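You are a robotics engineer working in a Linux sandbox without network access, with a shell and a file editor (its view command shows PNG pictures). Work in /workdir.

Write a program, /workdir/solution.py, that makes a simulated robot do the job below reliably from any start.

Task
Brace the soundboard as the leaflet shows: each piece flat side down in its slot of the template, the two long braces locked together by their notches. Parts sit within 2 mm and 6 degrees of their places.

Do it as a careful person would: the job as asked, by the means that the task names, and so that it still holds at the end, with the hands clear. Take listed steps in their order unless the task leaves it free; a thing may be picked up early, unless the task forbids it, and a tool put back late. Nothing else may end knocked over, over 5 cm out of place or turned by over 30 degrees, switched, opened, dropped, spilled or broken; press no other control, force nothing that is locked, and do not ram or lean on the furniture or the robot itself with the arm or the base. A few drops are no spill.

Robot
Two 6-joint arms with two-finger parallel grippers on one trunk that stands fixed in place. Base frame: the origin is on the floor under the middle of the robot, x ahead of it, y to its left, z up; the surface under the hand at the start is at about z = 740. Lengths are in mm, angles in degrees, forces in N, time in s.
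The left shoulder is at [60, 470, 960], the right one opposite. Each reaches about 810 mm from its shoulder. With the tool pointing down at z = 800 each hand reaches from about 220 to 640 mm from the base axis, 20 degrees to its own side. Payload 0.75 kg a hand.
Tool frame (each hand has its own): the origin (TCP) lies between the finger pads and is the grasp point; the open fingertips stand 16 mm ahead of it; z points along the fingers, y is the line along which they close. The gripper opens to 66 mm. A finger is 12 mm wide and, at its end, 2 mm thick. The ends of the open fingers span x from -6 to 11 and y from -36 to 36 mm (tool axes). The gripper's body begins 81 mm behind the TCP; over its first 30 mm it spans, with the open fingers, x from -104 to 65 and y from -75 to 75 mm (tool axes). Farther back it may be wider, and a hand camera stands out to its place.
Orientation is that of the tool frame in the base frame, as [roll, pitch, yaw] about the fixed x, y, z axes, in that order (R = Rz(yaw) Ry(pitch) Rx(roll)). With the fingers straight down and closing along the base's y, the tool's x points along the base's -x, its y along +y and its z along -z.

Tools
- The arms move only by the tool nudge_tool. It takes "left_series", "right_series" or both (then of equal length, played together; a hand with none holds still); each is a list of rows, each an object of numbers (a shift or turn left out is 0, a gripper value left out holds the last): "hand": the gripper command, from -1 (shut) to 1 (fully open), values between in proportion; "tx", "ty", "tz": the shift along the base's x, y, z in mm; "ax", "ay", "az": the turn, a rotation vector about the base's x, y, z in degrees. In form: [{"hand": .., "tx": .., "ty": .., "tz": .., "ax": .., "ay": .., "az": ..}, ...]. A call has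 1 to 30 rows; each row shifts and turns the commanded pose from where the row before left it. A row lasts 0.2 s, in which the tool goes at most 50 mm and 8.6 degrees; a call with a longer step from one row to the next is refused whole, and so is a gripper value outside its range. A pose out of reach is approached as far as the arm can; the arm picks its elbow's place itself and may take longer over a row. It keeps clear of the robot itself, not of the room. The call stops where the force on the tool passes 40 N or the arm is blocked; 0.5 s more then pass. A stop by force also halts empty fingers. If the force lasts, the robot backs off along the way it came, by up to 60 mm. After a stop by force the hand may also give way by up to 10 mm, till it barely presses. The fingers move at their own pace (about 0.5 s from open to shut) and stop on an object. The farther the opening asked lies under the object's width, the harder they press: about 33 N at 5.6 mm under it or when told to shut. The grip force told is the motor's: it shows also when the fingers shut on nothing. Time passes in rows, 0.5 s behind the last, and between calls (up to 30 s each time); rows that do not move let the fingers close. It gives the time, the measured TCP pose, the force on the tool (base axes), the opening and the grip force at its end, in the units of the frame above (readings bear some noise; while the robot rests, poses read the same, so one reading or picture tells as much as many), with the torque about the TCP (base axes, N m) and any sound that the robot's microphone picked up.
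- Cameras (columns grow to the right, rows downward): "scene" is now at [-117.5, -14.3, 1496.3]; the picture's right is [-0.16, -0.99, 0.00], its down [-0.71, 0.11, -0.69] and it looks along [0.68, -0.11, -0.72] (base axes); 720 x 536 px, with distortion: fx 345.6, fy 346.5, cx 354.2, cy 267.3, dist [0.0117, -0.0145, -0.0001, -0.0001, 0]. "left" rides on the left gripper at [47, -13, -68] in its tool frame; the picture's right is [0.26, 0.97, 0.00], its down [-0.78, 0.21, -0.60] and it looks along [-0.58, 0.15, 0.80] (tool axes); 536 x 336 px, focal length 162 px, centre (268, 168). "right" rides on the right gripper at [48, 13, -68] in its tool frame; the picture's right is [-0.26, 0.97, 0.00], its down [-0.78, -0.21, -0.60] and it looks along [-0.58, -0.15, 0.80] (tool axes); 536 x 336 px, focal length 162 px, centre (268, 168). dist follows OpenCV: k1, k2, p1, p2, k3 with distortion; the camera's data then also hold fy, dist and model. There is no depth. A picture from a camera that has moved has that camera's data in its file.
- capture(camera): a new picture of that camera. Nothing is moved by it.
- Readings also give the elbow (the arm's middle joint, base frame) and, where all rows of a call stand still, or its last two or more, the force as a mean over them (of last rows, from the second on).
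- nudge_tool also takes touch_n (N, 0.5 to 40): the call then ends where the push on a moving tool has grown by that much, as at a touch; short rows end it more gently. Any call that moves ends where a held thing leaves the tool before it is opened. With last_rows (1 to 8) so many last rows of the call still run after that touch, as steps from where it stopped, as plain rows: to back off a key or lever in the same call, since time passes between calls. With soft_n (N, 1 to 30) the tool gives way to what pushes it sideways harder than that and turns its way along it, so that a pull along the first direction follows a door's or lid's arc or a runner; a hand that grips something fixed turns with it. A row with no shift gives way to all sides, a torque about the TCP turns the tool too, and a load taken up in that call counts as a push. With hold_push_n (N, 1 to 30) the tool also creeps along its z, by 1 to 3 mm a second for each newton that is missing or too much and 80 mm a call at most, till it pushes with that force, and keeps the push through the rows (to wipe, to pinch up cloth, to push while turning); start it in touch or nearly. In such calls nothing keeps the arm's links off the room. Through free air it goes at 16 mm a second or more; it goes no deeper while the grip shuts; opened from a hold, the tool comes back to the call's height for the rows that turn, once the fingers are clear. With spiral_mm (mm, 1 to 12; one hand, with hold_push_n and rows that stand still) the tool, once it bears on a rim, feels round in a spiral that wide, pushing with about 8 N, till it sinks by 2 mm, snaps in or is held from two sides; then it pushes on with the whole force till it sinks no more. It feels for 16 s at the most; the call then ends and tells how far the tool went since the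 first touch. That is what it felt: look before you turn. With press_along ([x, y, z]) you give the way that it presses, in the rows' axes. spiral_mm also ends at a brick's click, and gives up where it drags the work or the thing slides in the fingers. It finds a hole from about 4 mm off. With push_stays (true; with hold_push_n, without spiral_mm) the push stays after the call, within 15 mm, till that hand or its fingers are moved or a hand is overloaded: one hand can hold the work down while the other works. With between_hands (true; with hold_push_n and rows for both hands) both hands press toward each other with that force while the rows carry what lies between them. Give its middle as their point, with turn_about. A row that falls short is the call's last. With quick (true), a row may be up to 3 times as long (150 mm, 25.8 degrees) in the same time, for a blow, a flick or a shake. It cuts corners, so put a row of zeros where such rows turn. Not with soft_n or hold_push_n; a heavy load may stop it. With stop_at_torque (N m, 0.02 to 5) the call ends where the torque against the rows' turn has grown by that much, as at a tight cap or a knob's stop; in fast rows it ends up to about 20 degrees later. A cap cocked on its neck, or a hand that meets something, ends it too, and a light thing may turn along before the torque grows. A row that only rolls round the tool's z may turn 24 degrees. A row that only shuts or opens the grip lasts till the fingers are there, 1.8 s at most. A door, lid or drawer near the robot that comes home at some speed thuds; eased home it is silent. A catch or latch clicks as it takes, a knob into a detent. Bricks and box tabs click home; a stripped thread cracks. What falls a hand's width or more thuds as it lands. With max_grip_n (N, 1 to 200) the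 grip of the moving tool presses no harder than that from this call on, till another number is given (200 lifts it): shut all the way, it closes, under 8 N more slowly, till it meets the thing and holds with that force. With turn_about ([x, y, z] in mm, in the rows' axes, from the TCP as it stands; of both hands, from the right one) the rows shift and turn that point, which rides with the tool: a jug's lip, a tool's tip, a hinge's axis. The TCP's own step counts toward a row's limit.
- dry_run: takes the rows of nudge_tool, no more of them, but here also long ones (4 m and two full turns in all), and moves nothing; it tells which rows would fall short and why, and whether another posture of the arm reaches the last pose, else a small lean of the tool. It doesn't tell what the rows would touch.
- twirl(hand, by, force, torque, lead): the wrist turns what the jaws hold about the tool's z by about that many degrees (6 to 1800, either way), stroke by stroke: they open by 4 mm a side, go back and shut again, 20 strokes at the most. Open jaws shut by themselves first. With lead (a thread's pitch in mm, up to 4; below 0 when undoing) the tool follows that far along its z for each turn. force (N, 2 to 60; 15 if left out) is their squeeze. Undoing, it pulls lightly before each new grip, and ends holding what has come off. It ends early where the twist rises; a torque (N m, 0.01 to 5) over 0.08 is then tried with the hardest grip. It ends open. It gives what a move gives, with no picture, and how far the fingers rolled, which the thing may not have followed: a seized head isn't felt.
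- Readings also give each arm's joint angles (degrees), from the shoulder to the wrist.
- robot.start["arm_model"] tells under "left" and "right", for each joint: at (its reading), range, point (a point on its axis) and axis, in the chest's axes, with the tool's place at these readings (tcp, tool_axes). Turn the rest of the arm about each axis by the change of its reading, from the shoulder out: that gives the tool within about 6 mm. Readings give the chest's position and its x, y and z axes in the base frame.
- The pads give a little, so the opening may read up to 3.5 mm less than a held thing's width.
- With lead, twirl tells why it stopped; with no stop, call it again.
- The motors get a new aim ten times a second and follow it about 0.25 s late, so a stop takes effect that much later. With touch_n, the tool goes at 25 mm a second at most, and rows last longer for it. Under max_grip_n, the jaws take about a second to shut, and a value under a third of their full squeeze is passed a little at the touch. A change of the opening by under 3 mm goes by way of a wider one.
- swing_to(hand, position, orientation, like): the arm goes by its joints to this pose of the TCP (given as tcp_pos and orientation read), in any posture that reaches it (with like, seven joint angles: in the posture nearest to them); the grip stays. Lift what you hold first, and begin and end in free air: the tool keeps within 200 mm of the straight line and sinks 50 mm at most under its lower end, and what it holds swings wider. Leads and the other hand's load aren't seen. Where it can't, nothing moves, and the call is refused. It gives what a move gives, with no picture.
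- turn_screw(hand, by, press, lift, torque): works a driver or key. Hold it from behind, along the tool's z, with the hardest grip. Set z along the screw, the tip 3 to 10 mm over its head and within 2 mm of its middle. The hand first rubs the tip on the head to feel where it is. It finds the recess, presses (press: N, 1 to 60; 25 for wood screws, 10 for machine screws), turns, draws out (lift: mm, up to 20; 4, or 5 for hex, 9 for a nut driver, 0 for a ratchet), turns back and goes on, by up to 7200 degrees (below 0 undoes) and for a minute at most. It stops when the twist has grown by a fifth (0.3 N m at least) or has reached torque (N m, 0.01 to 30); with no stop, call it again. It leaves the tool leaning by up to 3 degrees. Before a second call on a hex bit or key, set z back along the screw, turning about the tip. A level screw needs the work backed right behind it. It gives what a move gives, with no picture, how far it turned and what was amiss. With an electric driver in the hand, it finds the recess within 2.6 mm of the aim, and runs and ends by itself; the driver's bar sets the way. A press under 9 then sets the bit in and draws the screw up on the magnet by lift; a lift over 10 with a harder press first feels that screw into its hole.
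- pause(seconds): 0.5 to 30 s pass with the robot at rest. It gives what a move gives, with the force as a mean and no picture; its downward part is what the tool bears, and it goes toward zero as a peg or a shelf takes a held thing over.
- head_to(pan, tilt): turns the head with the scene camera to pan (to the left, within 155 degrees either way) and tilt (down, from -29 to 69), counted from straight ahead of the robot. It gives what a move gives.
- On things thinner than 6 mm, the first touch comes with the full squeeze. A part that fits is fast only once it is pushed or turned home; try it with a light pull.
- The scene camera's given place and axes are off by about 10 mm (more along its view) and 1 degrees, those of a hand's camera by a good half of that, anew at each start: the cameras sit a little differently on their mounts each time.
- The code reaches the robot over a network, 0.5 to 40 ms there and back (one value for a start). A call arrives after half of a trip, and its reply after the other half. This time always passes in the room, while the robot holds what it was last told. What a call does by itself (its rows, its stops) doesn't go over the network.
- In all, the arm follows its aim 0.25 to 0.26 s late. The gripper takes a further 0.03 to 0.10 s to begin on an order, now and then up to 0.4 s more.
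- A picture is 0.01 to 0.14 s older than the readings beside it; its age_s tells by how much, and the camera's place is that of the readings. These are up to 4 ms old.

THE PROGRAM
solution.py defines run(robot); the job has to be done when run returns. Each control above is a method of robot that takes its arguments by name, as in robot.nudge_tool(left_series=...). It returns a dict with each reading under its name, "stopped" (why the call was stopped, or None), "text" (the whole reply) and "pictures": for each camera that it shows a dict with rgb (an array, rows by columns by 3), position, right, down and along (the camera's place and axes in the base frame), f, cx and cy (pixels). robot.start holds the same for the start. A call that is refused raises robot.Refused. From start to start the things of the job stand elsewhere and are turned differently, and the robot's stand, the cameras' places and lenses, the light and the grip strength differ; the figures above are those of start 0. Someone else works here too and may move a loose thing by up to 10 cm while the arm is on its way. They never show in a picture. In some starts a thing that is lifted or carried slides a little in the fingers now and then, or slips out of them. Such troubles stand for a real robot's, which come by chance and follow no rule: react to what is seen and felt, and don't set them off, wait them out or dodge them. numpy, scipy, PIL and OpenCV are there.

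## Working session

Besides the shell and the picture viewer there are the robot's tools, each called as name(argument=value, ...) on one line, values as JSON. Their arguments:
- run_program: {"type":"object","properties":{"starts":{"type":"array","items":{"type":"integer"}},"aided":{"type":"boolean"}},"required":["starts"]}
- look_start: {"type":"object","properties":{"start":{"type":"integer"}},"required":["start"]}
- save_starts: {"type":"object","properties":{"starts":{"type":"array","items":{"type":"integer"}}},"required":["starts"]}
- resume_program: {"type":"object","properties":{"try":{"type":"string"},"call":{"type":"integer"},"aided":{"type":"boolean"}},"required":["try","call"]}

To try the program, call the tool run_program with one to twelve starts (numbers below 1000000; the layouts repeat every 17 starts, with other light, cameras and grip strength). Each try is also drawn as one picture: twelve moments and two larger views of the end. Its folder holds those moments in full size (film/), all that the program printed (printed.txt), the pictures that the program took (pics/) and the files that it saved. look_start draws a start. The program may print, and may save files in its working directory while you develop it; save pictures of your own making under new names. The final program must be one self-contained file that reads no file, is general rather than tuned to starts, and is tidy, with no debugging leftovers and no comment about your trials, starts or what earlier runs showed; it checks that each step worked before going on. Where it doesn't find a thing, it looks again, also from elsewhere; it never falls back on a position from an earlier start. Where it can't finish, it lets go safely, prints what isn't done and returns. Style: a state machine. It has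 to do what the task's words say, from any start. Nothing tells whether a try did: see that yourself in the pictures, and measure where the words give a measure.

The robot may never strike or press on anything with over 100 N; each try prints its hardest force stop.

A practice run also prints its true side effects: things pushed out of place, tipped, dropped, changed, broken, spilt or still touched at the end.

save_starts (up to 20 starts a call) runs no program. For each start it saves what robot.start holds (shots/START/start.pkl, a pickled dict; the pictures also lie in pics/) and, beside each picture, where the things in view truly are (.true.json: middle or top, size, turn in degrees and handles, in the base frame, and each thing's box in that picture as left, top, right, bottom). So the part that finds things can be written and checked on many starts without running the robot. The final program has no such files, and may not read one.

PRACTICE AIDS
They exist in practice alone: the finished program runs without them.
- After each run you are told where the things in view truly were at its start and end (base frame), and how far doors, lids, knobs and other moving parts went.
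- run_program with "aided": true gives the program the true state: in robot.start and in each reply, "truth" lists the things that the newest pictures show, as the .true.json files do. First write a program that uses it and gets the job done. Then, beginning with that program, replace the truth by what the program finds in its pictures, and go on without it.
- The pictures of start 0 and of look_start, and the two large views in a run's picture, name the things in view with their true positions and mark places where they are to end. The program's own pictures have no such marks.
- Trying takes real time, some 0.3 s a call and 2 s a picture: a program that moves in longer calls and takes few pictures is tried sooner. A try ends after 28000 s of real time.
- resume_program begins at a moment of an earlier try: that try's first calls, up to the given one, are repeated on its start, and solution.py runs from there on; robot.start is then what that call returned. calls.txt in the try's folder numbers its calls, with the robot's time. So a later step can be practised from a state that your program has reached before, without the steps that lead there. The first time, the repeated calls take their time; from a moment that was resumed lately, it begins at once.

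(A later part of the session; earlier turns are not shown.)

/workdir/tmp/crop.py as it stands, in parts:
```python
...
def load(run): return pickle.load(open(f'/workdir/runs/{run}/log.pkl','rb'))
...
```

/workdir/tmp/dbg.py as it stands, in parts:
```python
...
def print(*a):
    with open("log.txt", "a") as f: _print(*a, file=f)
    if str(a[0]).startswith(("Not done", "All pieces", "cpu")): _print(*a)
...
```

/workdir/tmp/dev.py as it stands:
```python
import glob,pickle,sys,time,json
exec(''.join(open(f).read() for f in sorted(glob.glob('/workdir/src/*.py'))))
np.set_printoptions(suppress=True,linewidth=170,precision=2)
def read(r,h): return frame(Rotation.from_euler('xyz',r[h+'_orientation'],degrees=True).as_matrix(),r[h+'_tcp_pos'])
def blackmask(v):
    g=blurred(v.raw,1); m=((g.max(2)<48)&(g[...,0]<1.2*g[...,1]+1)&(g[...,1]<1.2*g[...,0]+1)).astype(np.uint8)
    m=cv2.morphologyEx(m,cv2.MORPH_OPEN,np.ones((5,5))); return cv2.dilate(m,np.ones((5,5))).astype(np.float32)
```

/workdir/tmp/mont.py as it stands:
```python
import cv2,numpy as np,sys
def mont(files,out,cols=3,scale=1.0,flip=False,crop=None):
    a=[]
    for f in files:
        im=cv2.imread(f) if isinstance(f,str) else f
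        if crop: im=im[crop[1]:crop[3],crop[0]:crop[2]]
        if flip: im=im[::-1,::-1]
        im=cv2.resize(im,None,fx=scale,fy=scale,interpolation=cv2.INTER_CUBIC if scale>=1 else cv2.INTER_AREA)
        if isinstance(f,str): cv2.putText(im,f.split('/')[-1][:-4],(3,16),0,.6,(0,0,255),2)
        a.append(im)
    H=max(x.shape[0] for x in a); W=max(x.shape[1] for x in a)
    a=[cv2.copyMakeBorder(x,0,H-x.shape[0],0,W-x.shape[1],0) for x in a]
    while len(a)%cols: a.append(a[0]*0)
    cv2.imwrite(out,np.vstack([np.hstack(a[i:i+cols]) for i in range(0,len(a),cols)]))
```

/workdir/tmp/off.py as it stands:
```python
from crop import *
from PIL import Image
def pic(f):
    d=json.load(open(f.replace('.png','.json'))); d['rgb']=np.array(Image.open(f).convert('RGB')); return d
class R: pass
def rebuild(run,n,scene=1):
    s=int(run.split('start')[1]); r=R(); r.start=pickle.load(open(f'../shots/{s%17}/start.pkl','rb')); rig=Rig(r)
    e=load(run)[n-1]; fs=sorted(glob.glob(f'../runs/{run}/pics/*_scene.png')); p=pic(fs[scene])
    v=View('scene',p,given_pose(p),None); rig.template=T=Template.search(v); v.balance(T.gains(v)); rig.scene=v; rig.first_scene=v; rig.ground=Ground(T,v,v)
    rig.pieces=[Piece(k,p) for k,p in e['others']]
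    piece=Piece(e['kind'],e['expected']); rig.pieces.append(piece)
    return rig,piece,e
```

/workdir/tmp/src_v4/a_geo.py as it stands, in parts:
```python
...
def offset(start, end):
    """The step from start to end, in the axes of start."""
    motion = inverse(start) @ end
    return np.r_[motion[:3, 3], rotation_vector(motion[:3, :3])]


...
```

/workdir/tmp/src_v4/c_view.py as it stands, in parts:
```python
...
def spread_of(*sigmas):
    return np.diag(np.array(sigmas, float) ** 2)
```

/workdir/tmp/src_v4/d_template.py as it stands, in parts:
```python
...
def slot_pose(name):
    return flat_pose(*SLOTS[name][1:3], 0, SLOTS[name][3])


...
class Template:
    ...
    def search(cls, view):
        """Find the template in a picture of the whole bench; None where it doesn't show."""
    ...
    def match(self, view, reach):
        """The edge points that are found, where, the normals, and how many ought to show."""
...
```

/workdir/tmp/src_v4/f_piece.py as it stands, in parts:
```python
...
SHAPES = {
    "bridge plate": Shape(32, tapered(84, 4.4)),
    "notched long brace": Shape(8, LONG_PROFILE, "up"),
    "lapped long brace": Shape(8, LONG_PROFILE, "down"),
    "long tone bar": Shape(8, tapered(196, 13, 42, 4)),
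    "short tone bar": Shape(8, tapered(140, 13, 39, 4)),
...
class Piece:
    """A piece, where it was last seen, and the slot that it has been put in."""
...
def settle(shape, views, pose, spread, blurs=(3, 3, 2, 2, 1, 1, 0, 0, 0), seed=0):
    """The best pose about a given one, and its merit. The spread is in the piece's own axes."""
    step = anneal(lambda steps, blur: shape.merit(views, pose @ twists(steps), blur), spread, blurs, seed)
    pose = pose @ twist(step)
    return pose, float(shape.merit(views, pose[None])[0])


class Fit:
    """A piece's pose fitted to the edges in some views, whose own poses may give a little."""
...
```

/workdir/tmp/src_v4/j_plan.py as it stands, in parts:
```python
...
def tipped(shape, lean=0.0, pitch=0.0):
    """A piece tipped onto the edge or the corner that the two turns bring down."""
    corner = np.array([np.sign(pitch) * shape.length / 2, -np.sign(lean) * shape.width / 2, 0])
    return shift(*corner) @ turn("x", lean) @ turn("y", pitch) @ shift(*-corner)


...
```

View /workdir/tmp/v.png

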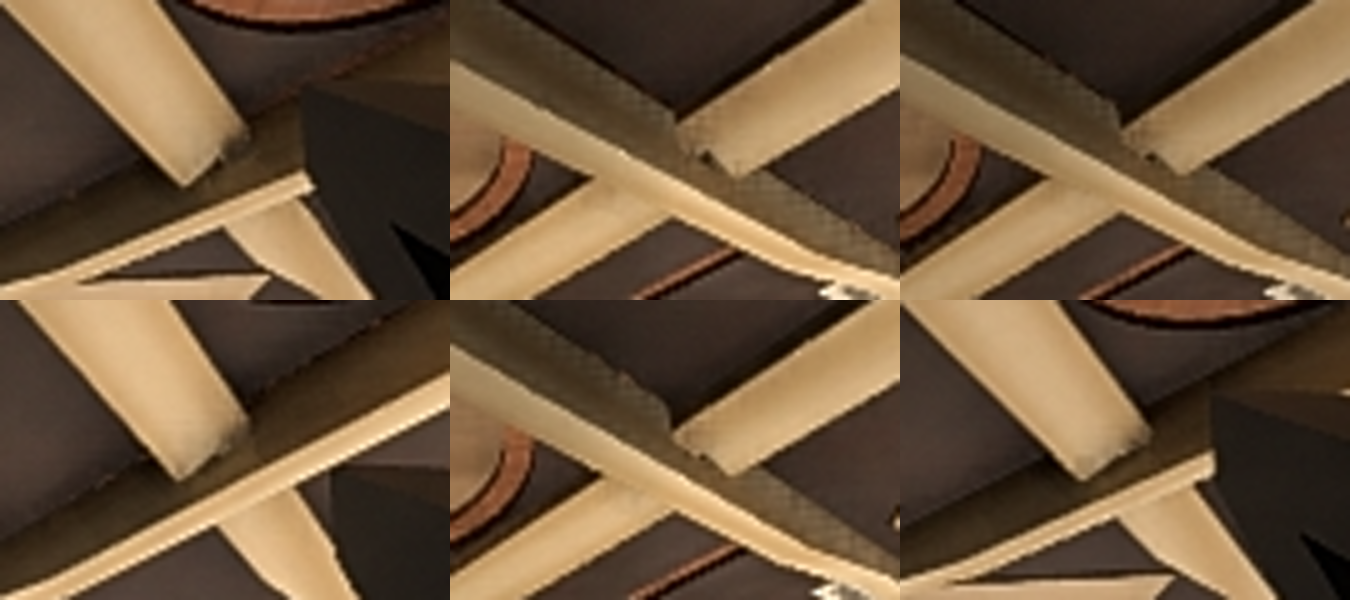

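```bash
cd /workdir/tmp && cat crop.py | head -30; cat > t30.py <<'EOF'
from off import *
L=load(sys.argv[1])
for n in map(int,sys.argv[2:]):
    e=L[n-1]; vs=views(e); goal=e['T']@slot_pose('notched long brace'); sh=SHAPES['notched long brace']
    best=None
    lap=Piece('lapped long brace',e['expected'])
    for roll in (-40,-20,0,20,40):
        st=goal@tipped(sh,roll,0)
        st=settle(sh,vs,st,spread_of(1,1,1,4,.3,.3),(1,0,0))[0]
        f=Fit(sh,vs,st,goal,spread_of(3,5,3,30,2,2),[lap])
        if best is None or f.worth>best.worth: best=f
    print(n,e['kind'],len(vs),offset(goal,best.pose),'share %.2f'%best.share, np.sqrt(np.diag(best.spread)))
EOF
python t30.py 018_start43 52 56 60 64 68 72 2>&1 | tail -8
```

```text
from dev import *
from mont import mont
def mkview(d):
    v=View(d['name'],dict(rgb=d['raw'],f=d['f'],cx=d['c'][0],cy=d['c'][1]),d['pose'],d['spread']); v.hidden=d['hidden'].astype(np.float32); v.located=d['located']; return v
def load(run): return pickle.load(open(f'/workdir/runs/{run}/log.pkl','rb'))
def show(e,fit=None,k=5,w=75,h=50,dots=True):
    V=[mkview(d) for d in e['views']]; sh=SHAPES[e['kind']]
    fit=fit or Fit(sh,V,e['expected'],e['expected'],e['spread']); out=[]
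    for v in fit.views:
        px=v.project(apply(fit.pose,sh.points)); c=np.clip(np.median(px,0),[w,h],v.size-[w,h]).astype(int); o=c-[w,h]
        im=cv2.resize(np.uint8(v.raw[o[1]:o[1]+2*h,o[0]:o[0]+2*w,::-1]),None,fx=k,fy=k,interpolation=cv2.INTER_CUBIC)
        if dots:
          for p in (px-o)*k: cv2.circle(im,(int(p[0]),int(p[1])),1,(255,0,0),-1)
        out.append(im[::-1,::-1].copy())
    return out
if __name__=='__main__':
    L=load(sys.argv[1]); mont(sum([show(L[int(i)-1]) for i in sys.argv[2:]],[]),'v.png',cols=2)
Traceback (most recent call last):
  File "/workdir/tmp/t30.py", line 4, in <module>
    e=L[n-1]; vs=views(e); goal=e['T']@slot_pose('notched long brace'); sh=SHAPES['notched long brace']
                 ^^^^^
NameError: name 'views' is not defined. Did you mean: 'View'?
```

```bash
cd /workdir/tmp && sed -i "s/vs=views(e)/vs=[mkview(d) for d in e['views']]/" t30.py && python t30.py 018_start43 52 56 60 64 68 72 2>&1 | tail -8
```

```text
52 lapped long brace 4 [-0.38  0.01  1.12 13.52  0.65 -0.12] share 0.40 [0.24 0.1  0.29 0.39 0.1  0.04]
56 lapped long brace 4 [ -1.38  -6.38   6.98 -58.55   0.32   0.51] share 0.48 [0.39 0.75 0.23 2.52 0.07 0.2 ]
60 lapped long brace 4 [ -0.57  -4.8    4.03 -30.32  -0.2   -0.26] share 0.33 [0.38 0.27 0.17 1.13 0.09 0.1 ]
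64 lapped long brace 2 [ -1.29  -3.44   3.19 -46.68   1.39   1.78] share 0.55 [0.3  1.47 0.36 2.52 0.18 0.72]
68 lapped long brace 2 [ -1.24  -6.23   8.76 -61.68   0.22   0.8 ] share 0.50 [1.21 1.21 0.53 3.51 0.29 0.36]
72 lapped long brace 2 [ -1.17  -5.47   5.98 -53.6    0.3    0.78] share 0.48 [0.41 1.1  0.33 3.78 0.08 0.25]
```

```bash
cd /workdir/tmp && grep -E "^(TAKE|  fit0(4[0-9]|5[0-2]))" ../runs/018_start43/log.txt | cut -c1-60 | tail -16; python t30.py 018_start43 43 47 48 49 50 2>&1 | tail -8; sed -n '330,345p' ../runs/018_start43/calls.txt | cut -c1-200
```

```text
  fit043 lapped long brace [-2.92 -0.88  0.42  0.07  0.05 -0
TAKE lapped long brace [516.1 261.  740.4] yaw -1 tilt 0 lef
  fit044 lapped long brace [-0.67  1.13 -0.08 -0.24 -0.   -0
  fit045 lapped long brace [-1.25 -1.64  0.2  -0.08 -0.    0
  fit046 lapped long brace [ 0.59  1.5   0.19 -0.66 -0.1   0
TAKE lapped long brace [334.9   9.  740.2] yaw -91 tilt 0 ri
  fit047 lapped long brace [ 0.2  -0.38 -0.28 -0.18  0.05  0
  fit048 lapped long brace [ 0.    0.06  0.24 -0.06  1.39 -0
  fit049 lapped long brace [-1.17 -0.16  1.51  0.33  0.33 -0
  fit050 lapped long brace [ 1.32 -0.24  3.06  0.14 -1.17  0
  fit051 lapped long brace [ 1.19 -0.29  3.11  0.22 -1.26 -0
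  fit052 lapped long brace [ 1.07 -0.58  3.08 -1.06 -1.25 -0
TAKE lapped long brace [542.7 -58.8 756.4] yaw -136 tilt 1 r
TAKE lapped long brace [542.8 -58.4 756.6] yaw -136 tilt 1 r
TAKE lapped long brace [542.8 -58.2 759.1] yaw -136 tilt 2 r
TAKE lapped long brace [542.6 -58.7 756.5] yaw -136 tilt 1 r
43 lapped long brace 1 [-0.11 -0.83  0.63 -6.59  0.55  0.25] share 0.95 [2.98 4.39 2.4  5.27 1.14 1.81]
47 lapped long brace 2 [-0.29 -0.35 -0.22  0.43  0.27  0.41] share 1.00 [1.01 1.36 0.95 1.51 0.39 0.58]
48 lapped long brace 1 [ 0.52 -0.29 -0.63 -0.26 -0.28  0.  ] share 0.99 [0.63 0.22 0.59 0.37 0.25 0.08]
49 lapped long brace 2 [ 0.17 -0.6   0.52 -0.53  0.06  0.08] share 0.99 [0.31 0.2  0.48 0.34 0.12 0.06]
50 lapped long brace 2 [ 0.21  0.05  0.33 12.67  0.13 -0.22] share 0.47 [0.43 0.13 0.76 0.42 0.21 0.05]
330 770.0 s nudge_tool
331 770.8 s swing_to
332 771.5 s swing_to
333 772.3 s swing_to
334 773.0 s swing_to
335 778.2 s nudge_tool
336 779.9 s nudge_tool
337 781.2 s nudge_tool
338 782.6 s nudge_tool
339 787.3 s nudge_tool
340 788.3 s nudge_tool
341 789.6 s nudge_tool
342 791.7 s nudge_tool
343 793.2 s nudge_tool
344 793.3 s capture
345 793.5 s capture
```

```bash
cd /workdir && cat > tmp/seg.py <<'EOF'
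import sys,re,glob
# seg.py RUNPREFIX kindregex tagsregex [starts..]: insertion segments
pre,kind,tags=sys.argv[1:4]
for f in sorted(glob.glob(f'/workdir/runs/{pre}_start*/log.txt')):
    s=f.split('start')[1].split('/')[0]
    if sys.argv[4:] and s not in sys.argv[4:]: continue
    on=False; line=''
    for l in open(f):
        if l.startswith('TAKE'):
            if line: print(line); line=''
            on=bool(re.search(kind,l[:30])) and '-> [' not in l
            if on:
                m=re.search(r'(left|right) along (\S+) heading (\S+) pitch (\S+).*lean (\S+)',l); line=f'{s} {l[5:12]} {m[1][0]} a{m[2]} p{m[4]} l{m[5]}'
        elif on:
            m=re.match(r'  (\w+)( [\d.]+)? *\[([^\]]*)\]',l)
            if m and re.fullmatch(tags,m[1]):
                v=[float(x) for x in m[3].split()]
                line+=f' |{m[1][:2]}{m[2] or ""} {v[0]:.1f},{v[1]:.1f},{v[2]:.1f}'
            elif l.startswith('Setback'): line+=' XX\n      '
    if line: print(line)
EOF
python tmp/seg.py 018 "plate|neck" "landed|slid|flat"; python tmp/seg.py 018 lapped "hover|landed|slid|flat" 36 39 40 41 44 45 46 47 48 49 50
```

```text
36 bridge  r a10 p10 l0 |la 0.7,-1.1,5.8 |sl 1.5 3.3,-8.7,3.1 |sl 1.5 -3.5,-4.5,1.1 |fl -1.7,-2.4,1.8 XX
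       |sl 1.5 -0.9,3.0,2.2 XX
       |sl 2.5 -3.1,4.5,1.2 XX
      
36 bridge  r a30 p41 l0 |la 2.2,-2.7,3.6 |sl 1.5 -0.3,0.7,2.2 |sl 2.5 -1.0,-1.2,-2.8 |fl -0.5,-0.9,0.5
39 bridge  r a-10 p0 l0 |la -0.6,0.1,7.0 |sl 4.5 -0.5,0.7,4.7 |sl 6.0 0.4,0.5,2.7 |fl 0.8,0.3,0.5
39 flat ne r a-10 p0 l0 |la -5.3,-0.1,7.5 |sl 2.5 -7.0,-1.7,7.1 |sl 2.5 1.0,-0.0,7.1 |fl 0.3,-0.2,0.0
40 bridge  l a10 p10 l0 |la 2.0,0.0,7.8 |sl 6.0 0.4,0.5,4.6 |sl 9.0 0.1,0.9,4.4 |fl -0.0,0.5,0.6
40 flat ne r a10 p0 l0 |la 3.3,2.5,11.5 |sl 3.5 2.5,-1.6,8.4 |sl 2.5 -1.0,-0.8,6.4 |fl -0.6,-0.3,-0.2
41 bridge  r a10 p-12 l0 |la 4.1,2.3,9.8 |sl 4.5 4.9,-0.7,8.7 |sl 9.0 -0.1,-0.7,4.7 |fl -0.2,-0.6,0.3
41 flat ne r a10 p0 l0 |la -1.5,1.8,14.2 |sl 3.5 0.5,-1.9,12.1 |sl 6.0 1.1,1.0,10.2 |fl 0.3,0.9,0.4
43 bridge  r a10 p10 l0 |la 3.9,3.4,9.5 |sl 1.5 1.6,-1.5,2.5 |sl 1.5 -5.3,8.6,28.6 |fl -7.4,5.0,3.3 XX
      
43 bridge  l a-30 p20 l0 |la -5.3,0.7,1.6 |sl 1.5 -5.0,11.0,-3.6 |sl 1.5 2.0,8.7,-2.7 |fl 6.6,4.4,2.0 XX
      
43 bridge  l a-30 p20 l0 |la -6.1,0.4,1.7 |sl 2.5 -7.3,0.8,-1.7 |sl 1.5 2.5,6.7,-2.1 |fl 6.2,3.3,2.4 XX
      
43 bridge  l a-30 p20 l0 |la -7.0,0.3,-0.1 |sl 2.5 -8.8,0.8,-3.2 |sl 1.5 2.6,7.4,-3.8 |fl 5.6,4.8,2.5 XX
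      
43 bridge  l a-30 p20 l0 |la -3.7,-2.1,6.2 |sl 3.5 -4.1,0.4,4.1 |sl 6.0 -0.0,-0.2,-0.8 |fl 0.6,-0.5,-0.3
44 bridge  r a-20 p10 l0 |la -4.2,-1.9,9.1 |sl 2.5 -2.3,0.9,6.0 |sl 6.0 0.3,0.9,3.4 |fl 0.7,0.1,0.6
44 flat ne r a10 p0 l0 |la -2.3,1.2,14.8 |sl 3.5 -2.0,-2.0,12.6 |sl 6.0 1.1,1.0,9.5 |fl 0.3,0.9,-0.0
45 bridge  r a20 p20 l0 |la 2.0,-0.5,3.5 |sl 1.5 1.6,-4.0,1.4 |sl 1.5 -2.4,-1.2,0.3 |fl -1.1,0.8,0.2 XX
       XX
      
45 bridge  r a30 p28 l0 |la 1.5,-0.7,2.9 |sl 3.5 -0.3,-0.8,3.2 |sl 2.5 -0.7,-0.7,2.0 |fl -0.8,-0.6,-0.2
45 flat ne r a10 p0 l0 |la -1.7,1.4,14.6 |sl 3.5 0.2,-2.3,11.1 |sl 6.0 1.0,1.2,7.4 |fl 0.4,0.7,-0.2
46 bridge  l a10 p10 l0 |la 1.7,0.2,6.3 |sl 4.5 1.5,0.8,3.1 |sl 9.0 0.3,0.2,5.2 |fl -0.1,0.4,0.0
46 flat ne r a10 p0 l0 |la 1.8,-0.2,8.2 |sl 2.5 0.8,-1.6,6.8 |sl 4.5 -0.6,-0.6,6.1 |fl -0.6,0.0,-0.2
47 bridge  r a-10 p10 l0 |la -1.2,0.4,5.8 |sl 6.0 -1.0,0.5,4.0 |sl 9.0 -0.2,1.7,5.5 |fl 0.3,0.6,0.6
47 flat ne r a-10 p0 l0 |la -2.7,1.5,10.7 |sl 2.5 -4.1,-1.5,8.0 |sl 3.5 0.9,-0.8,7.0 |fl 0.3,-0.3,0.2
48 bridge  r a10 p20 l0 |la -3.4,-2.9,18.6 |sl 4.5 -2.0,1.2,12.9 |sl 7.5 1.5,1.4,14.3 |fl 1.3,0.6,1.3
48 flat ne r a10 p0 l0 |la 2.4,-0.0,6.9 |sl 4.5 9.5,-24.0,3.6 |sl 1.5 -2.9,-3.5,4.2 |fl -2.6,-2.4,-0.4 XX
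       |sl 1.5 -5.2,-0.5,0.9 XX
       |sl 3.5 -2.4,-1.9,1.3 XX
      
48 flat ne r a-10 p10 l0 |la -4.6,0.3,7.2 |sl 6.0 -7.3,-1.1,5.7 |sl 4.5 0.6,-0.2,5.3 |fl 0.7,1.0,-0.7
49 bridge  r a10 p20 l0 XX
      
49 bridge  r a-10 p20 l0 XX
      
49 bridge  l a0 p20 l0 XX
      
49 bridge  l a0 p20 l0 |la -3.2,3.1,14.2 |sl 1.5 -4.3,-2.1,10.3 |sl 7.5 0.6,-1.8,6.9 |fl 0.5,-1.4,0.1
50 bridge  r a-10 p10 l0 |la -4.7,-4.5,11.7 |sl 6.0 -3.7,0.4,8.2 |sl 11.0 -0.3,-0.1,6.8 |fl 0.4,-0.2,0.6
50 flat ne r a-10 p0 l0 |la -6.6,-0.4,8.6 |sl 1.5 -7.0,-1.8,6.7 |sl 6.0 0.6,-0.6,6.2 |fl 0.5,-0.6,-0.3
36 lapped  r a0 p10 l0 |ho 0.5,1.3,19.0 |la 1.8,1.4,1.3 |sl 11.0 1.6,1.5,0.2 |fl 0.0,0.4,-0.8
39 lapped  r a0 p10 l0 |ho 0.3,0.9,19.1 |la -0.0,0.9,2.6 |sl 7.5 0.2,0.8,2.1 |fl -1.2,0.3,1.0
40 lapped  r a0 p35 l0 |ho 0.0,1.1,18.9 |la -0.4,0.7,3.1 |sl 2.5 -1.2,-0.5,2.9 |fl -1.3,-1.0,1.6 XX
       |sl 3.5 2.8,0.1,0.2
41 lapped  r a0 p10 l0 |ho -0.2,0.4,19.6 |la 1.1,1.1,-0.2 |sl 9.0 1.3,1.1,-0.3 |fl 0.4,-0.4,-0.9
44 lapped  r a0 p10 l0 |ho -0.0,1.8,19.9 |la 0.4,1.3,2.1 |sl 4.5 0.3,0.1,1.4 |fl -0.1,-0.4,-0.5
45 lapped  r a0 p20 l0 |ho 0.5,1.3,20.0 |la 1.1,1.1,1.6 |sl 7.5 1.2,0.8,-0.0 |fl 0.3,-0.3,-0.9
46 lapped  r a0 p35 l0 |ho -0.4,0.2,20.1 |la -0.5,0.6,2.6 |sl 3.5 -0.9,-0.3,2.3 |fl -1.0,-0.6,0.2
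47 lapped  r a0 p10 l0 |ho -0.5,1.3,19.7 |la 0.9,0.7,0.6 |sl 11.0 1.2,1.3,0.3 |fl -0.4,-0.1,-0.7
48 lapped  r a0 p28 l0 |ho -0.1,0.4,19.3 |la -0.2,1.4,2.6 |sl 6.0 0.7,0.3,0.4 |fl -0.6,-0.8,-0.1
49 lapped  r a0 p28 l0 |ho -0.9,0.5,21.6 |la 0.1,1.8,2.2 |sl 7.5 0.8,0.7,0.2 |fl -1.2,-0.5,-0.4
50 lapped  r a0 p10 l0 |ho 0.4,0.7,19.9 |la 1.0,0.6,0.8 |sl 6.0 1.0,0.4,0.8 |fl 0.4,-0.5,-0.9 XX
      
```

```bash
cd /workdir && wc -l src/*.py && ls tmp runs 2>/dev/null | head -120
```

```text
   107 src/a_geo.py
    46 src/b_kin.py
   141 src/c_view.py
   208 src/d_template.py
    95 src/e_solid.py
   225 src/f_piece.py
   291 src/g_arm.py
   153 src/h_bench.py
   187 src/i_rig.py
   183 src/j_plan.py
   309 src/k_skill.py
   203 src/l_job.py
  2148 total
runs:
002_start1
003_start0
004_start0
005_start0
006_start0
006_start13
006_start4
007_start0
008_start0
009_start10
009_start14
009_start6
009_start7
010_start0
011_start3
012_start0
012_start3
012_start6
012_start9
013_start0
014_start0
014_start3
015_start0
015_start1
015_start10
015_start11
015_start12
015_start14
015_start15
015_start2
015_start5
015_start6
015_start7
015_start8
016_start2
017_start11
017_start12
017_start14
017_start15
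017_start2
017_start6
017_start7
017_start9
018_start36
018_start39
018_start40
018_start41
018_start43
018_start44
018_start45
018_start46
018_start47
018_start48
018_start49
018_start50

tmp:
CAL.pkl
D.pkl
TP.pkl
V.pkl
V4.pkl
VM.pkl
a.txt
b.txt
base.py
build.sh
c2.py
cam.py
crop.py
db.py
dbg.py
dev.py
e1.py
e30.py
e31.py
exp1.py
exp2.py
exp3.py
exp4.py
exp5.py
g.py
kin.py
lf.pkl
lg.sh
mont.py
off.py
only.sh
pt.py
seg.py
sheet.py
sheet0.png
sheet1.png
sheet2.png
src_v1
src_v2
src_v3
src_v4
sub.py
t1.py
t10.py
t11.py
t12.py
t13.py
t14.py
t15.py
t16.py
t17.py
t18.py
t19.py
t2.py
t20.py
t21.py
t22.py
t22b.py
t23.py
t24.py
t25.py
t26.py
```

```bash
cd /workdir && cat src/k_skill.py
```

```text
# ----------------------------------------------------------------------------
# Finding out exactly how a piece lies
# ----------------------------------------------------------------------------

LYING = spread_of(4, 4, 0.7, 1, 0.3, 4)
ANYHOW = spread_of(4, 4, 4, 8, 5, 5)
IN_HAND = spread_of(3, 0.4, 1.5, 0.8, 3, 0.5)
IN_SLOT = spread_of(2, 2, 2, 5, 2, 2)


class Lost(Trouble):
    """A piece isn't where it was thought to be."""

    def __init__(self, piece):
        super().__init__(f"the {piece.kind} isn't where it should be")


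def measure(rig, piece, views, expected, spread):
    """The piece's pose by these views, searched for about the expected one."""
    shape, others = piece.shape, rig.neighbours(piece)
    fit = Fit(shape, views, expected, expected, spread, others)
    for seed in range(2):
        if fit.share > 0.85:
            break
        start = settle(shape, views, expected, spread * (1 + 2 * seed), seed=seed)[0]
        fit = max(fit, Fit(shape, views, start, expected, spread, others), key=lambda each: each.worth)
    return fit


def sure(fit, piece):
    if fit.share < 0.55:
        raise Lost(piece)
    return fit


def another_view(rig, piece, spread, views):
    """These views and, where there is a place for it, one more from elsewhere."""
    arm = rig.nearest(piece.pose[:3, 3])
    rig.park(rig.other(arm))
    view = rig.view_of(arm, piece, spread, lambda camera: all(norm(camera.eye - other.eye) > 70 for other in views))
    return views + [view] if view else views


def credible(fit, ground):
    """Whether much of the outline shows in two views, round something of wood that is no mere label on the board."""
    shape, hits = fit.shape, sorted(map(len, fit.hits))
    underside = apply(fit.pose, shape.bulk[::2])
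    return (fit.worth > 0.65 and hits[-2:][0] > 0.35 * len(shape.points) and shape.merit(fit.views, fit.pose[None])[0] > 0.3
            and np.median(underside[:, 2] - ground.floor[ground.cells(underside)]) > -3)


def hunt(rig, piece, places):
    """Look closely for a piece over these places, however it may lie; whether it is there."""
    views = []
    for _ in range(3):
        views = another_view(rig, piece, ANYHOW, views)
    found = candidates(piece.shape, views + [rig.scene], places, stances(piece.kind), 4) if views else []
    fits = [fit for fit in (measure(rig, piece, views, pose, ANYHOW) for pose, _ in found) if credible(fit, rig.ground)]
    if fits:
        piece.pose, piece.views = max(fits, key=lambda fit: fit.worth).pose, views
    return bool(fits)


def from_the_side(piece, camera):
    x, y, z = apply(inverse(piece.pose), camera.eye)
    return abs(y) > max(0.6 * z, 1.2 * abs(x))


def examine(rig, piece):
    """Look closely at a piece that stands upright; of a long brace, find which way it lies."""
    arm, notch = rig.nearest(piece.pose[:3, 3]), piece.shape.notch
    rig.park(rig.other(arm))
    view = rig.view_of(arm, piece, LYING, lambda camera: not notch or from_the_side(piece, camera))
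    if not view:
        raise Lost(piece)
    fits = [measure(rig, piece, [view], piece.pose @ turn("z", yaw), LYING) for yaw in ((0, 180) if notch else (0,))]
    fit = sure(max(fits, key=lambda each: each.worth), piece)
    piece.pose, piece.views = fit.pose, [view]
    if notch and not any(other.told_apart for other in rig.pieces):
        tell_apart(rig, piece, arm, fit.views[0])


def tell_apart(rig, piece, arm, view):
    """See whether this long brace has its notch on top or below; the other one is of the other kind."""
    def shows_notch(camera):
        return from_the_side(piece, camera) and camera.sees(notch_pixels(camera, piece.pose)).all()

    if not shows_notch(view):
        view = rig.view_of(arm, piece, LYING, shows_notch)
        if not view:
            raise Trouble("the notch can't be looked at")
        view = sure(measure(rig, piece, [view], piece.pose, spread_of(*[0.01] * 6)), piece).views[0]
    above, below = notch_contrasts(view, piece.pose)
    for other in rig.pieces:
        if other.shape.notch:
            other.kind = "notched long brace" if (above > below) == (other is piece) else "lapped long brace"
            other.told_apart = True


def inspect(rig, arm, second_view=lambda spread: None):
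    """Measure how the piece lies in the hand, by the hand's own camera and a second view."""
    piece, own = arm.load, rig.look(arm)
    arm.adopt(own)
    expected = piece.pose = arm.pose @ arm.hold
    fit = measure(rig, piece, [own], expected, IN_HAND)
    view = second_view(fit.spread)
    if view:
        fit = measure(rig, piece, [own, view], expected, IN_HAND)
    arm.adopt(sure(fit, piece).views[0])
    piece.pose, arm.hold = fit.pose, inverse(arm.pose) @ fit.pose


def seated(rig, piece, goal, views, most_roll):
    """Whether a piece lies flat on the floor of its slot; more views are taken till that is clear."""
    for more in (2, 1, 0):
        fit = measure(rig, piece, views, goal, IN_SLOT)
        along, across, heights, roll = misfit(piece.shape, fit.pose, goal)
        debug_check(piece, fit, goal, max(along, across), heights)
        clear = fit.share > 0.55 and (piece.shape.blur(fit.spread) < 0.75 or not more)
        if clear and max(along, across) < 1.8 and heights[-1] < 1.4 and roll < most_roll:
            piece.pose = goal
            return True
        if more:
            views = another_view(rig, piece, fit.spread if fit.share > 0.55 else IN_SLOT, views)
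    piece.pose, piece.views = sure(fit, piece).pose, views
    return False


# ----------------------------------------------------------------------------
# Handling a piece
# ----------------------------------------------------------------------------

def come_over(rig, piece, arm, tool):
    """Bring a hand over its place on a piece, and measure the piece again with that hand's own camera."""
    rig.park(rig.other(arm))
    rig.travel(arm, raised(piece.pose @ tool, 30))
    spread = ANYHOW if piece.views[1:] else LYING
    fit = sure(measure(rig, piece, piece.views + [rig.look(arm)], piece.pose, spread), piece)
    if len(fit.hits[-1]) < 0.5 * fit.shown[-1]:
        raise Lost(piece)
    arm.adopt(fit.views[-1])
    piece.pose, piece.views = fit.pose, []


def take(rig, piece, move):
    grip, arm = move.grip, move.grip.arm
    come_over(rig, piece, arm, move.approach.tool)
    tool, relief = piece.pose @ move.approach.tool, rig.relief(piece)
    arm.set_fingers(move.approach.opening)
    sunk = max(-relief.over(relief.known, apply(tool, finger_points(move.approach.opening))).min(), 0)
    arm.glide(raised(tool, 16), within=1.5)
    arm.glide(raised(tool, sunk), pace=4, within=0.9 if grip.shallow else 1.3, tries=3)
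    if sunk:
        arm.press([(tool, NO_FORCE, 3), (tool, 1.5 * DOWN, 2)])
    debug("grasp", rig, arm, tool)
    if arm.astray(tool)[2] > sunk + (1.6 if grip.shallow else 3):
        raise Trouble(f"something keeps the fingers off the {piece.kind}")
    arm.set_fingers(0)
    arm.span = grip.span
    if not arm.grips():
        raise Trouble(f"the fingers missed the {piece.kind}")
    seen = offset(move.approach.tool, inverse(piece.pose) @ arm.pose)
    arm.load, arm.hold = piece, inverse(grip.pose @ twist(seen * [1, 0, 1, 0, 1, 0]))
    arm.rise(15)


def let_go(arm, pose, lean=0.0):
    """Open the fingers on a piece that will come to rest at this pose, and withdraw; they make way for one that leans."""
    arm.ease()
    arm.set_fingers(arm.span + LEAVING_GAP)
    arm.load.pose, arm.load = pose, None
    if lean:
        arm.glide(raised(arm.slid(arm.pose, 0.19 * lean * pose[:3, 1]), 4), pace=2)
    arm.rise(22)
    arm.set_fingers(FULLY_OPEN)


def set_down(rig, arm, pose):
    tool = pose @ inverse(arm.hold)
    rig.park(rig.other(arm))
    rig.travel(arm, raised(tool, 14))
    arm.adopt(rig.look(arm))
    arm.glide(raised(tool, 6), pace=3, within=1.5)
    arm.press([(tool, NO_FORCE, 7), (tool, 2.5 * DOWN, 4)])
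    debug("down", rig, arm, pose)
    let_go(arm, pose)


def press_home(rig, piece, goal, arm, touch):
    """Bear on a piece that is nearly in its slot with the shut fingertips, and draw it the rest of the way."""
    come_over(rig, piece, arm, touch.tool)
    tool = piece.pose @ touch.tool
    step = (apply(goal, touch.spot) - apply(piece.pose, touch.spot)) * [1, 1, 0]
    arm.set_fingers(0)
    arm.glide(raised(tool, 5), pace=4, within=1)
    arm.press([(tool, NO_FORCE, 6), (tool, 2.5 * DOWN, 3)])
    debug("touch", rig, arm, tool)
    if norm(step) > 0.6:
        arm.slide(tool, arm.astray(tool) * [1, 1, 0] + step + 0.8 * unit(step), unit(step), 2.5 * DOWN)
    arm.press([(arm.pushing[0], 7 * DOWN, 4)])
    debug("drawn", rig, arm, tool)
    arm.ease()
    arm.rise(22)
    arm.set_fingers(FULLY_OPEN)


class Insertion:
    """Dips a corner of a piece into its slot, slides it into the slot's corner, and lays the piece flat."""

    def __init__(self, rig, move, attempt):
        self.rig, self.arm, self.goal, self.last_lean = rig, move.grip.arm, move.goal, move.lean
        self.shape = self.arm.load.shape
        relief = rig.relief()
        rooms = {way: self.room(way, relief) for way in dips(self.shape, inverse(self.arm.hold), move.lean)}
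        ways = [way for way in rooms if rooms[way] > 2] or [way for way in rooms if rooms[way] > -3]
        if not ways:
            raise Trouble(f"the {self.arm.load.kind} can't be put in from this grip")
        pointing = 0 if self.shape.thin else (self.goal @ inverse(self.arm.hold))[:3, 2] @ self.goal[:3, 0]
        ways.sort(key=lambda way: -min(rooms[way], 25) - 40 * pointing * np.sign(way[1]))
        self.lean, self.pitch = ways[attempt % len(ways)]
        self.along, self.across = np.copysign(1, self.pitch) * self.goal[:3, 0], -np.sign(self.lean) * self.goal[:3, 1]
        self.arm.goal = self.goal  # debug

    def room(self, way, relief):
        """The room that this way of dipping leaves the joints; less where the fingers come close to other pieces."""
        low, high = self.tool(*way, (1, 1), 1), self.tool(*way, (2, 2), 13)
        close = relief.over(relief.known, apply(low, finger_points(self.arm.opening + 3))).min() < -0.5
        return min(self.arm.solve(low)[1], self.arm.solve(high)[1], 1 if close else np.inf)

    def tool(self, lean, pitch, inward=(0, 0), height=0.0):
        """The tool's pose with the piece tipped, and that far from touching the slot's end and its side."""
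        end, side = inward + SLOT_DEPTH * np.tan(np.abs([pitch, lean]) * DEG) - SLOT_PLAY
        at = shift(-np.sign(pitch) * end, np.sign(lean) * side, height)
        return self.goal @ at @ tipped(self.shape, lean, pitch) @ inverse(self.arm.hold)

    def land(self, inward, rim, floor, weight):
        """Measure the piece above the rim, lower it, and slide it to the side. Gives the pose and force that hold it there."""
        rig, arm = self.rig, self.arm
        rig.park(rig.other(arm))
        rig.travel(arm, self.tool(self.lean, self.pitch, inward, rim + 7))
        inspect(rig, arm, lambda spread: rig.view_of(rig.other(arm), arm.load, spread))
        arm.glide(self.tool(self.lean, self.pitch, inward, rim + 3), pace=3, within=0.8)
        debug("hover", rig, arm, self.goal)
        down, step = self.tool(self.lean, self.pitch, inward, floor), inward[1] * self.across
        arm.press([(down, NO_FORCE, int(rim - floor) + 5), (down, weight * DOWN, 3)])
        debug("landed", rig, arm, self.goal)
        return arm.slid(down, step), arm.slide(down, step + 0.2 * self.across, self.across, weight * DOWN)

    def lay_thin(self):
        """Lead one end into the slot's end. The piece then turns flat between the fingers as they come down."""
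        arm, force = self.arm, self.land((4, 2.5), SLOT_DEPTH, 0.3, 2)[1]
        level = self.tool(0, self.pitch, (4, 0))
        arm.press([(level, force + 1.5 * self.across, 6)])
        force = arm.slide(level, 4.2 * self.along, self.along, force)
        if not arm.grips():
            raise Trouble(f"the {arm.load.kind} has turned over in the fingers")
        tool = self.tool(0, self.pitch, (THIN_DIP * np.tan(abs(self.pitch) * DEG / 2), 0))
        tool = raised(tool, FLOOR_Z + SLOT_DEPTH - apply(tool, finger_points(arm.opening))[:, 2].min())
        force = force + 2 * DOWN + 2 * self.along
        arm.press([(tool, force, 9), (tool, force + 2 * DOWN, 3)])
        debug("flat", self.rig, arm, tool @ arm.hold)

    def into_corner(self):
        arm, (beside_wall, force) = self.arm, self.land((3, 1.8), SLOT_DEPTH, 0.3, 3)
        force = arm.slide(beside_wall, 3.2 * self.along, self.along, force)
        flat = self.tool(self.last_lean and self.lean, 0)
        arm.press([(flat, force + 2 * DOWN + self.along + 1.5 * self.across, 8), (flat, 6 * DOWN, 3)])
        debug("flat", self.rig, arm, self.goal)

    def over_notch(self):
        """Lead the lapped brace into the other's notch, feel along till its own takes, and work it down."""
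        arm, (beside_wall, force) = self.arm, self.land((0, 1.2), 2 * NOTCH_DEPTH, 2, 2)

        def sunk():
            return arm.astray(beside_wall)[2] < 2.7

        for along in (0, 1.2, -1.2, 2.4, -2.4, 0):
            if not sunk():
                way = np.sign(along - arm.astray(beside_wall) @ self.along) * self.along
                arm.slide(beside_wall, along * self.along, way, force, sunk)
        if not sunk():
            raise Trouble("the notches don't meet")
        flat = self.tool(0, 0)
        arm.press([(flat, 5 * DOWN + 1.5 * self.across, 8)]
                  + [(flat, 6 * DOWN + along * self.along, 3) for along in (2.5, -2.5, 1.5, 0)])
        debug("flat", self.rig, arm, self.goal)

    def is_in(self):
        """Whether the low edge is seen inside the slot, so that the piece may be let go."""
        rig, arm = self.rig, self.arm
        inspect(rig, arm, lambda spread: rig.look(rig.other(arm)))
        debug("seen", rig, arm, self.goal)
        along, across, heights, _ = misfit(self.shape, arm.load.pose, self.goal)
        if self.last_lean:
            return heights[0] < 1.2 and heights[1] < 2.2 and along < 1.5 and across < 1.8 + abs(self.last_lean) / 25
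        return heights[-1] < 2 and max(along, across) < 1.8

    def run(self):
        """Whether the piece may be let go."""
        if self.shape.thin:
            self.lay_thin()
        elif self.shape.notch == "down":
            self.over_notch()
        else:
            self.into_corner()
            return self.is_in()
        return True
```

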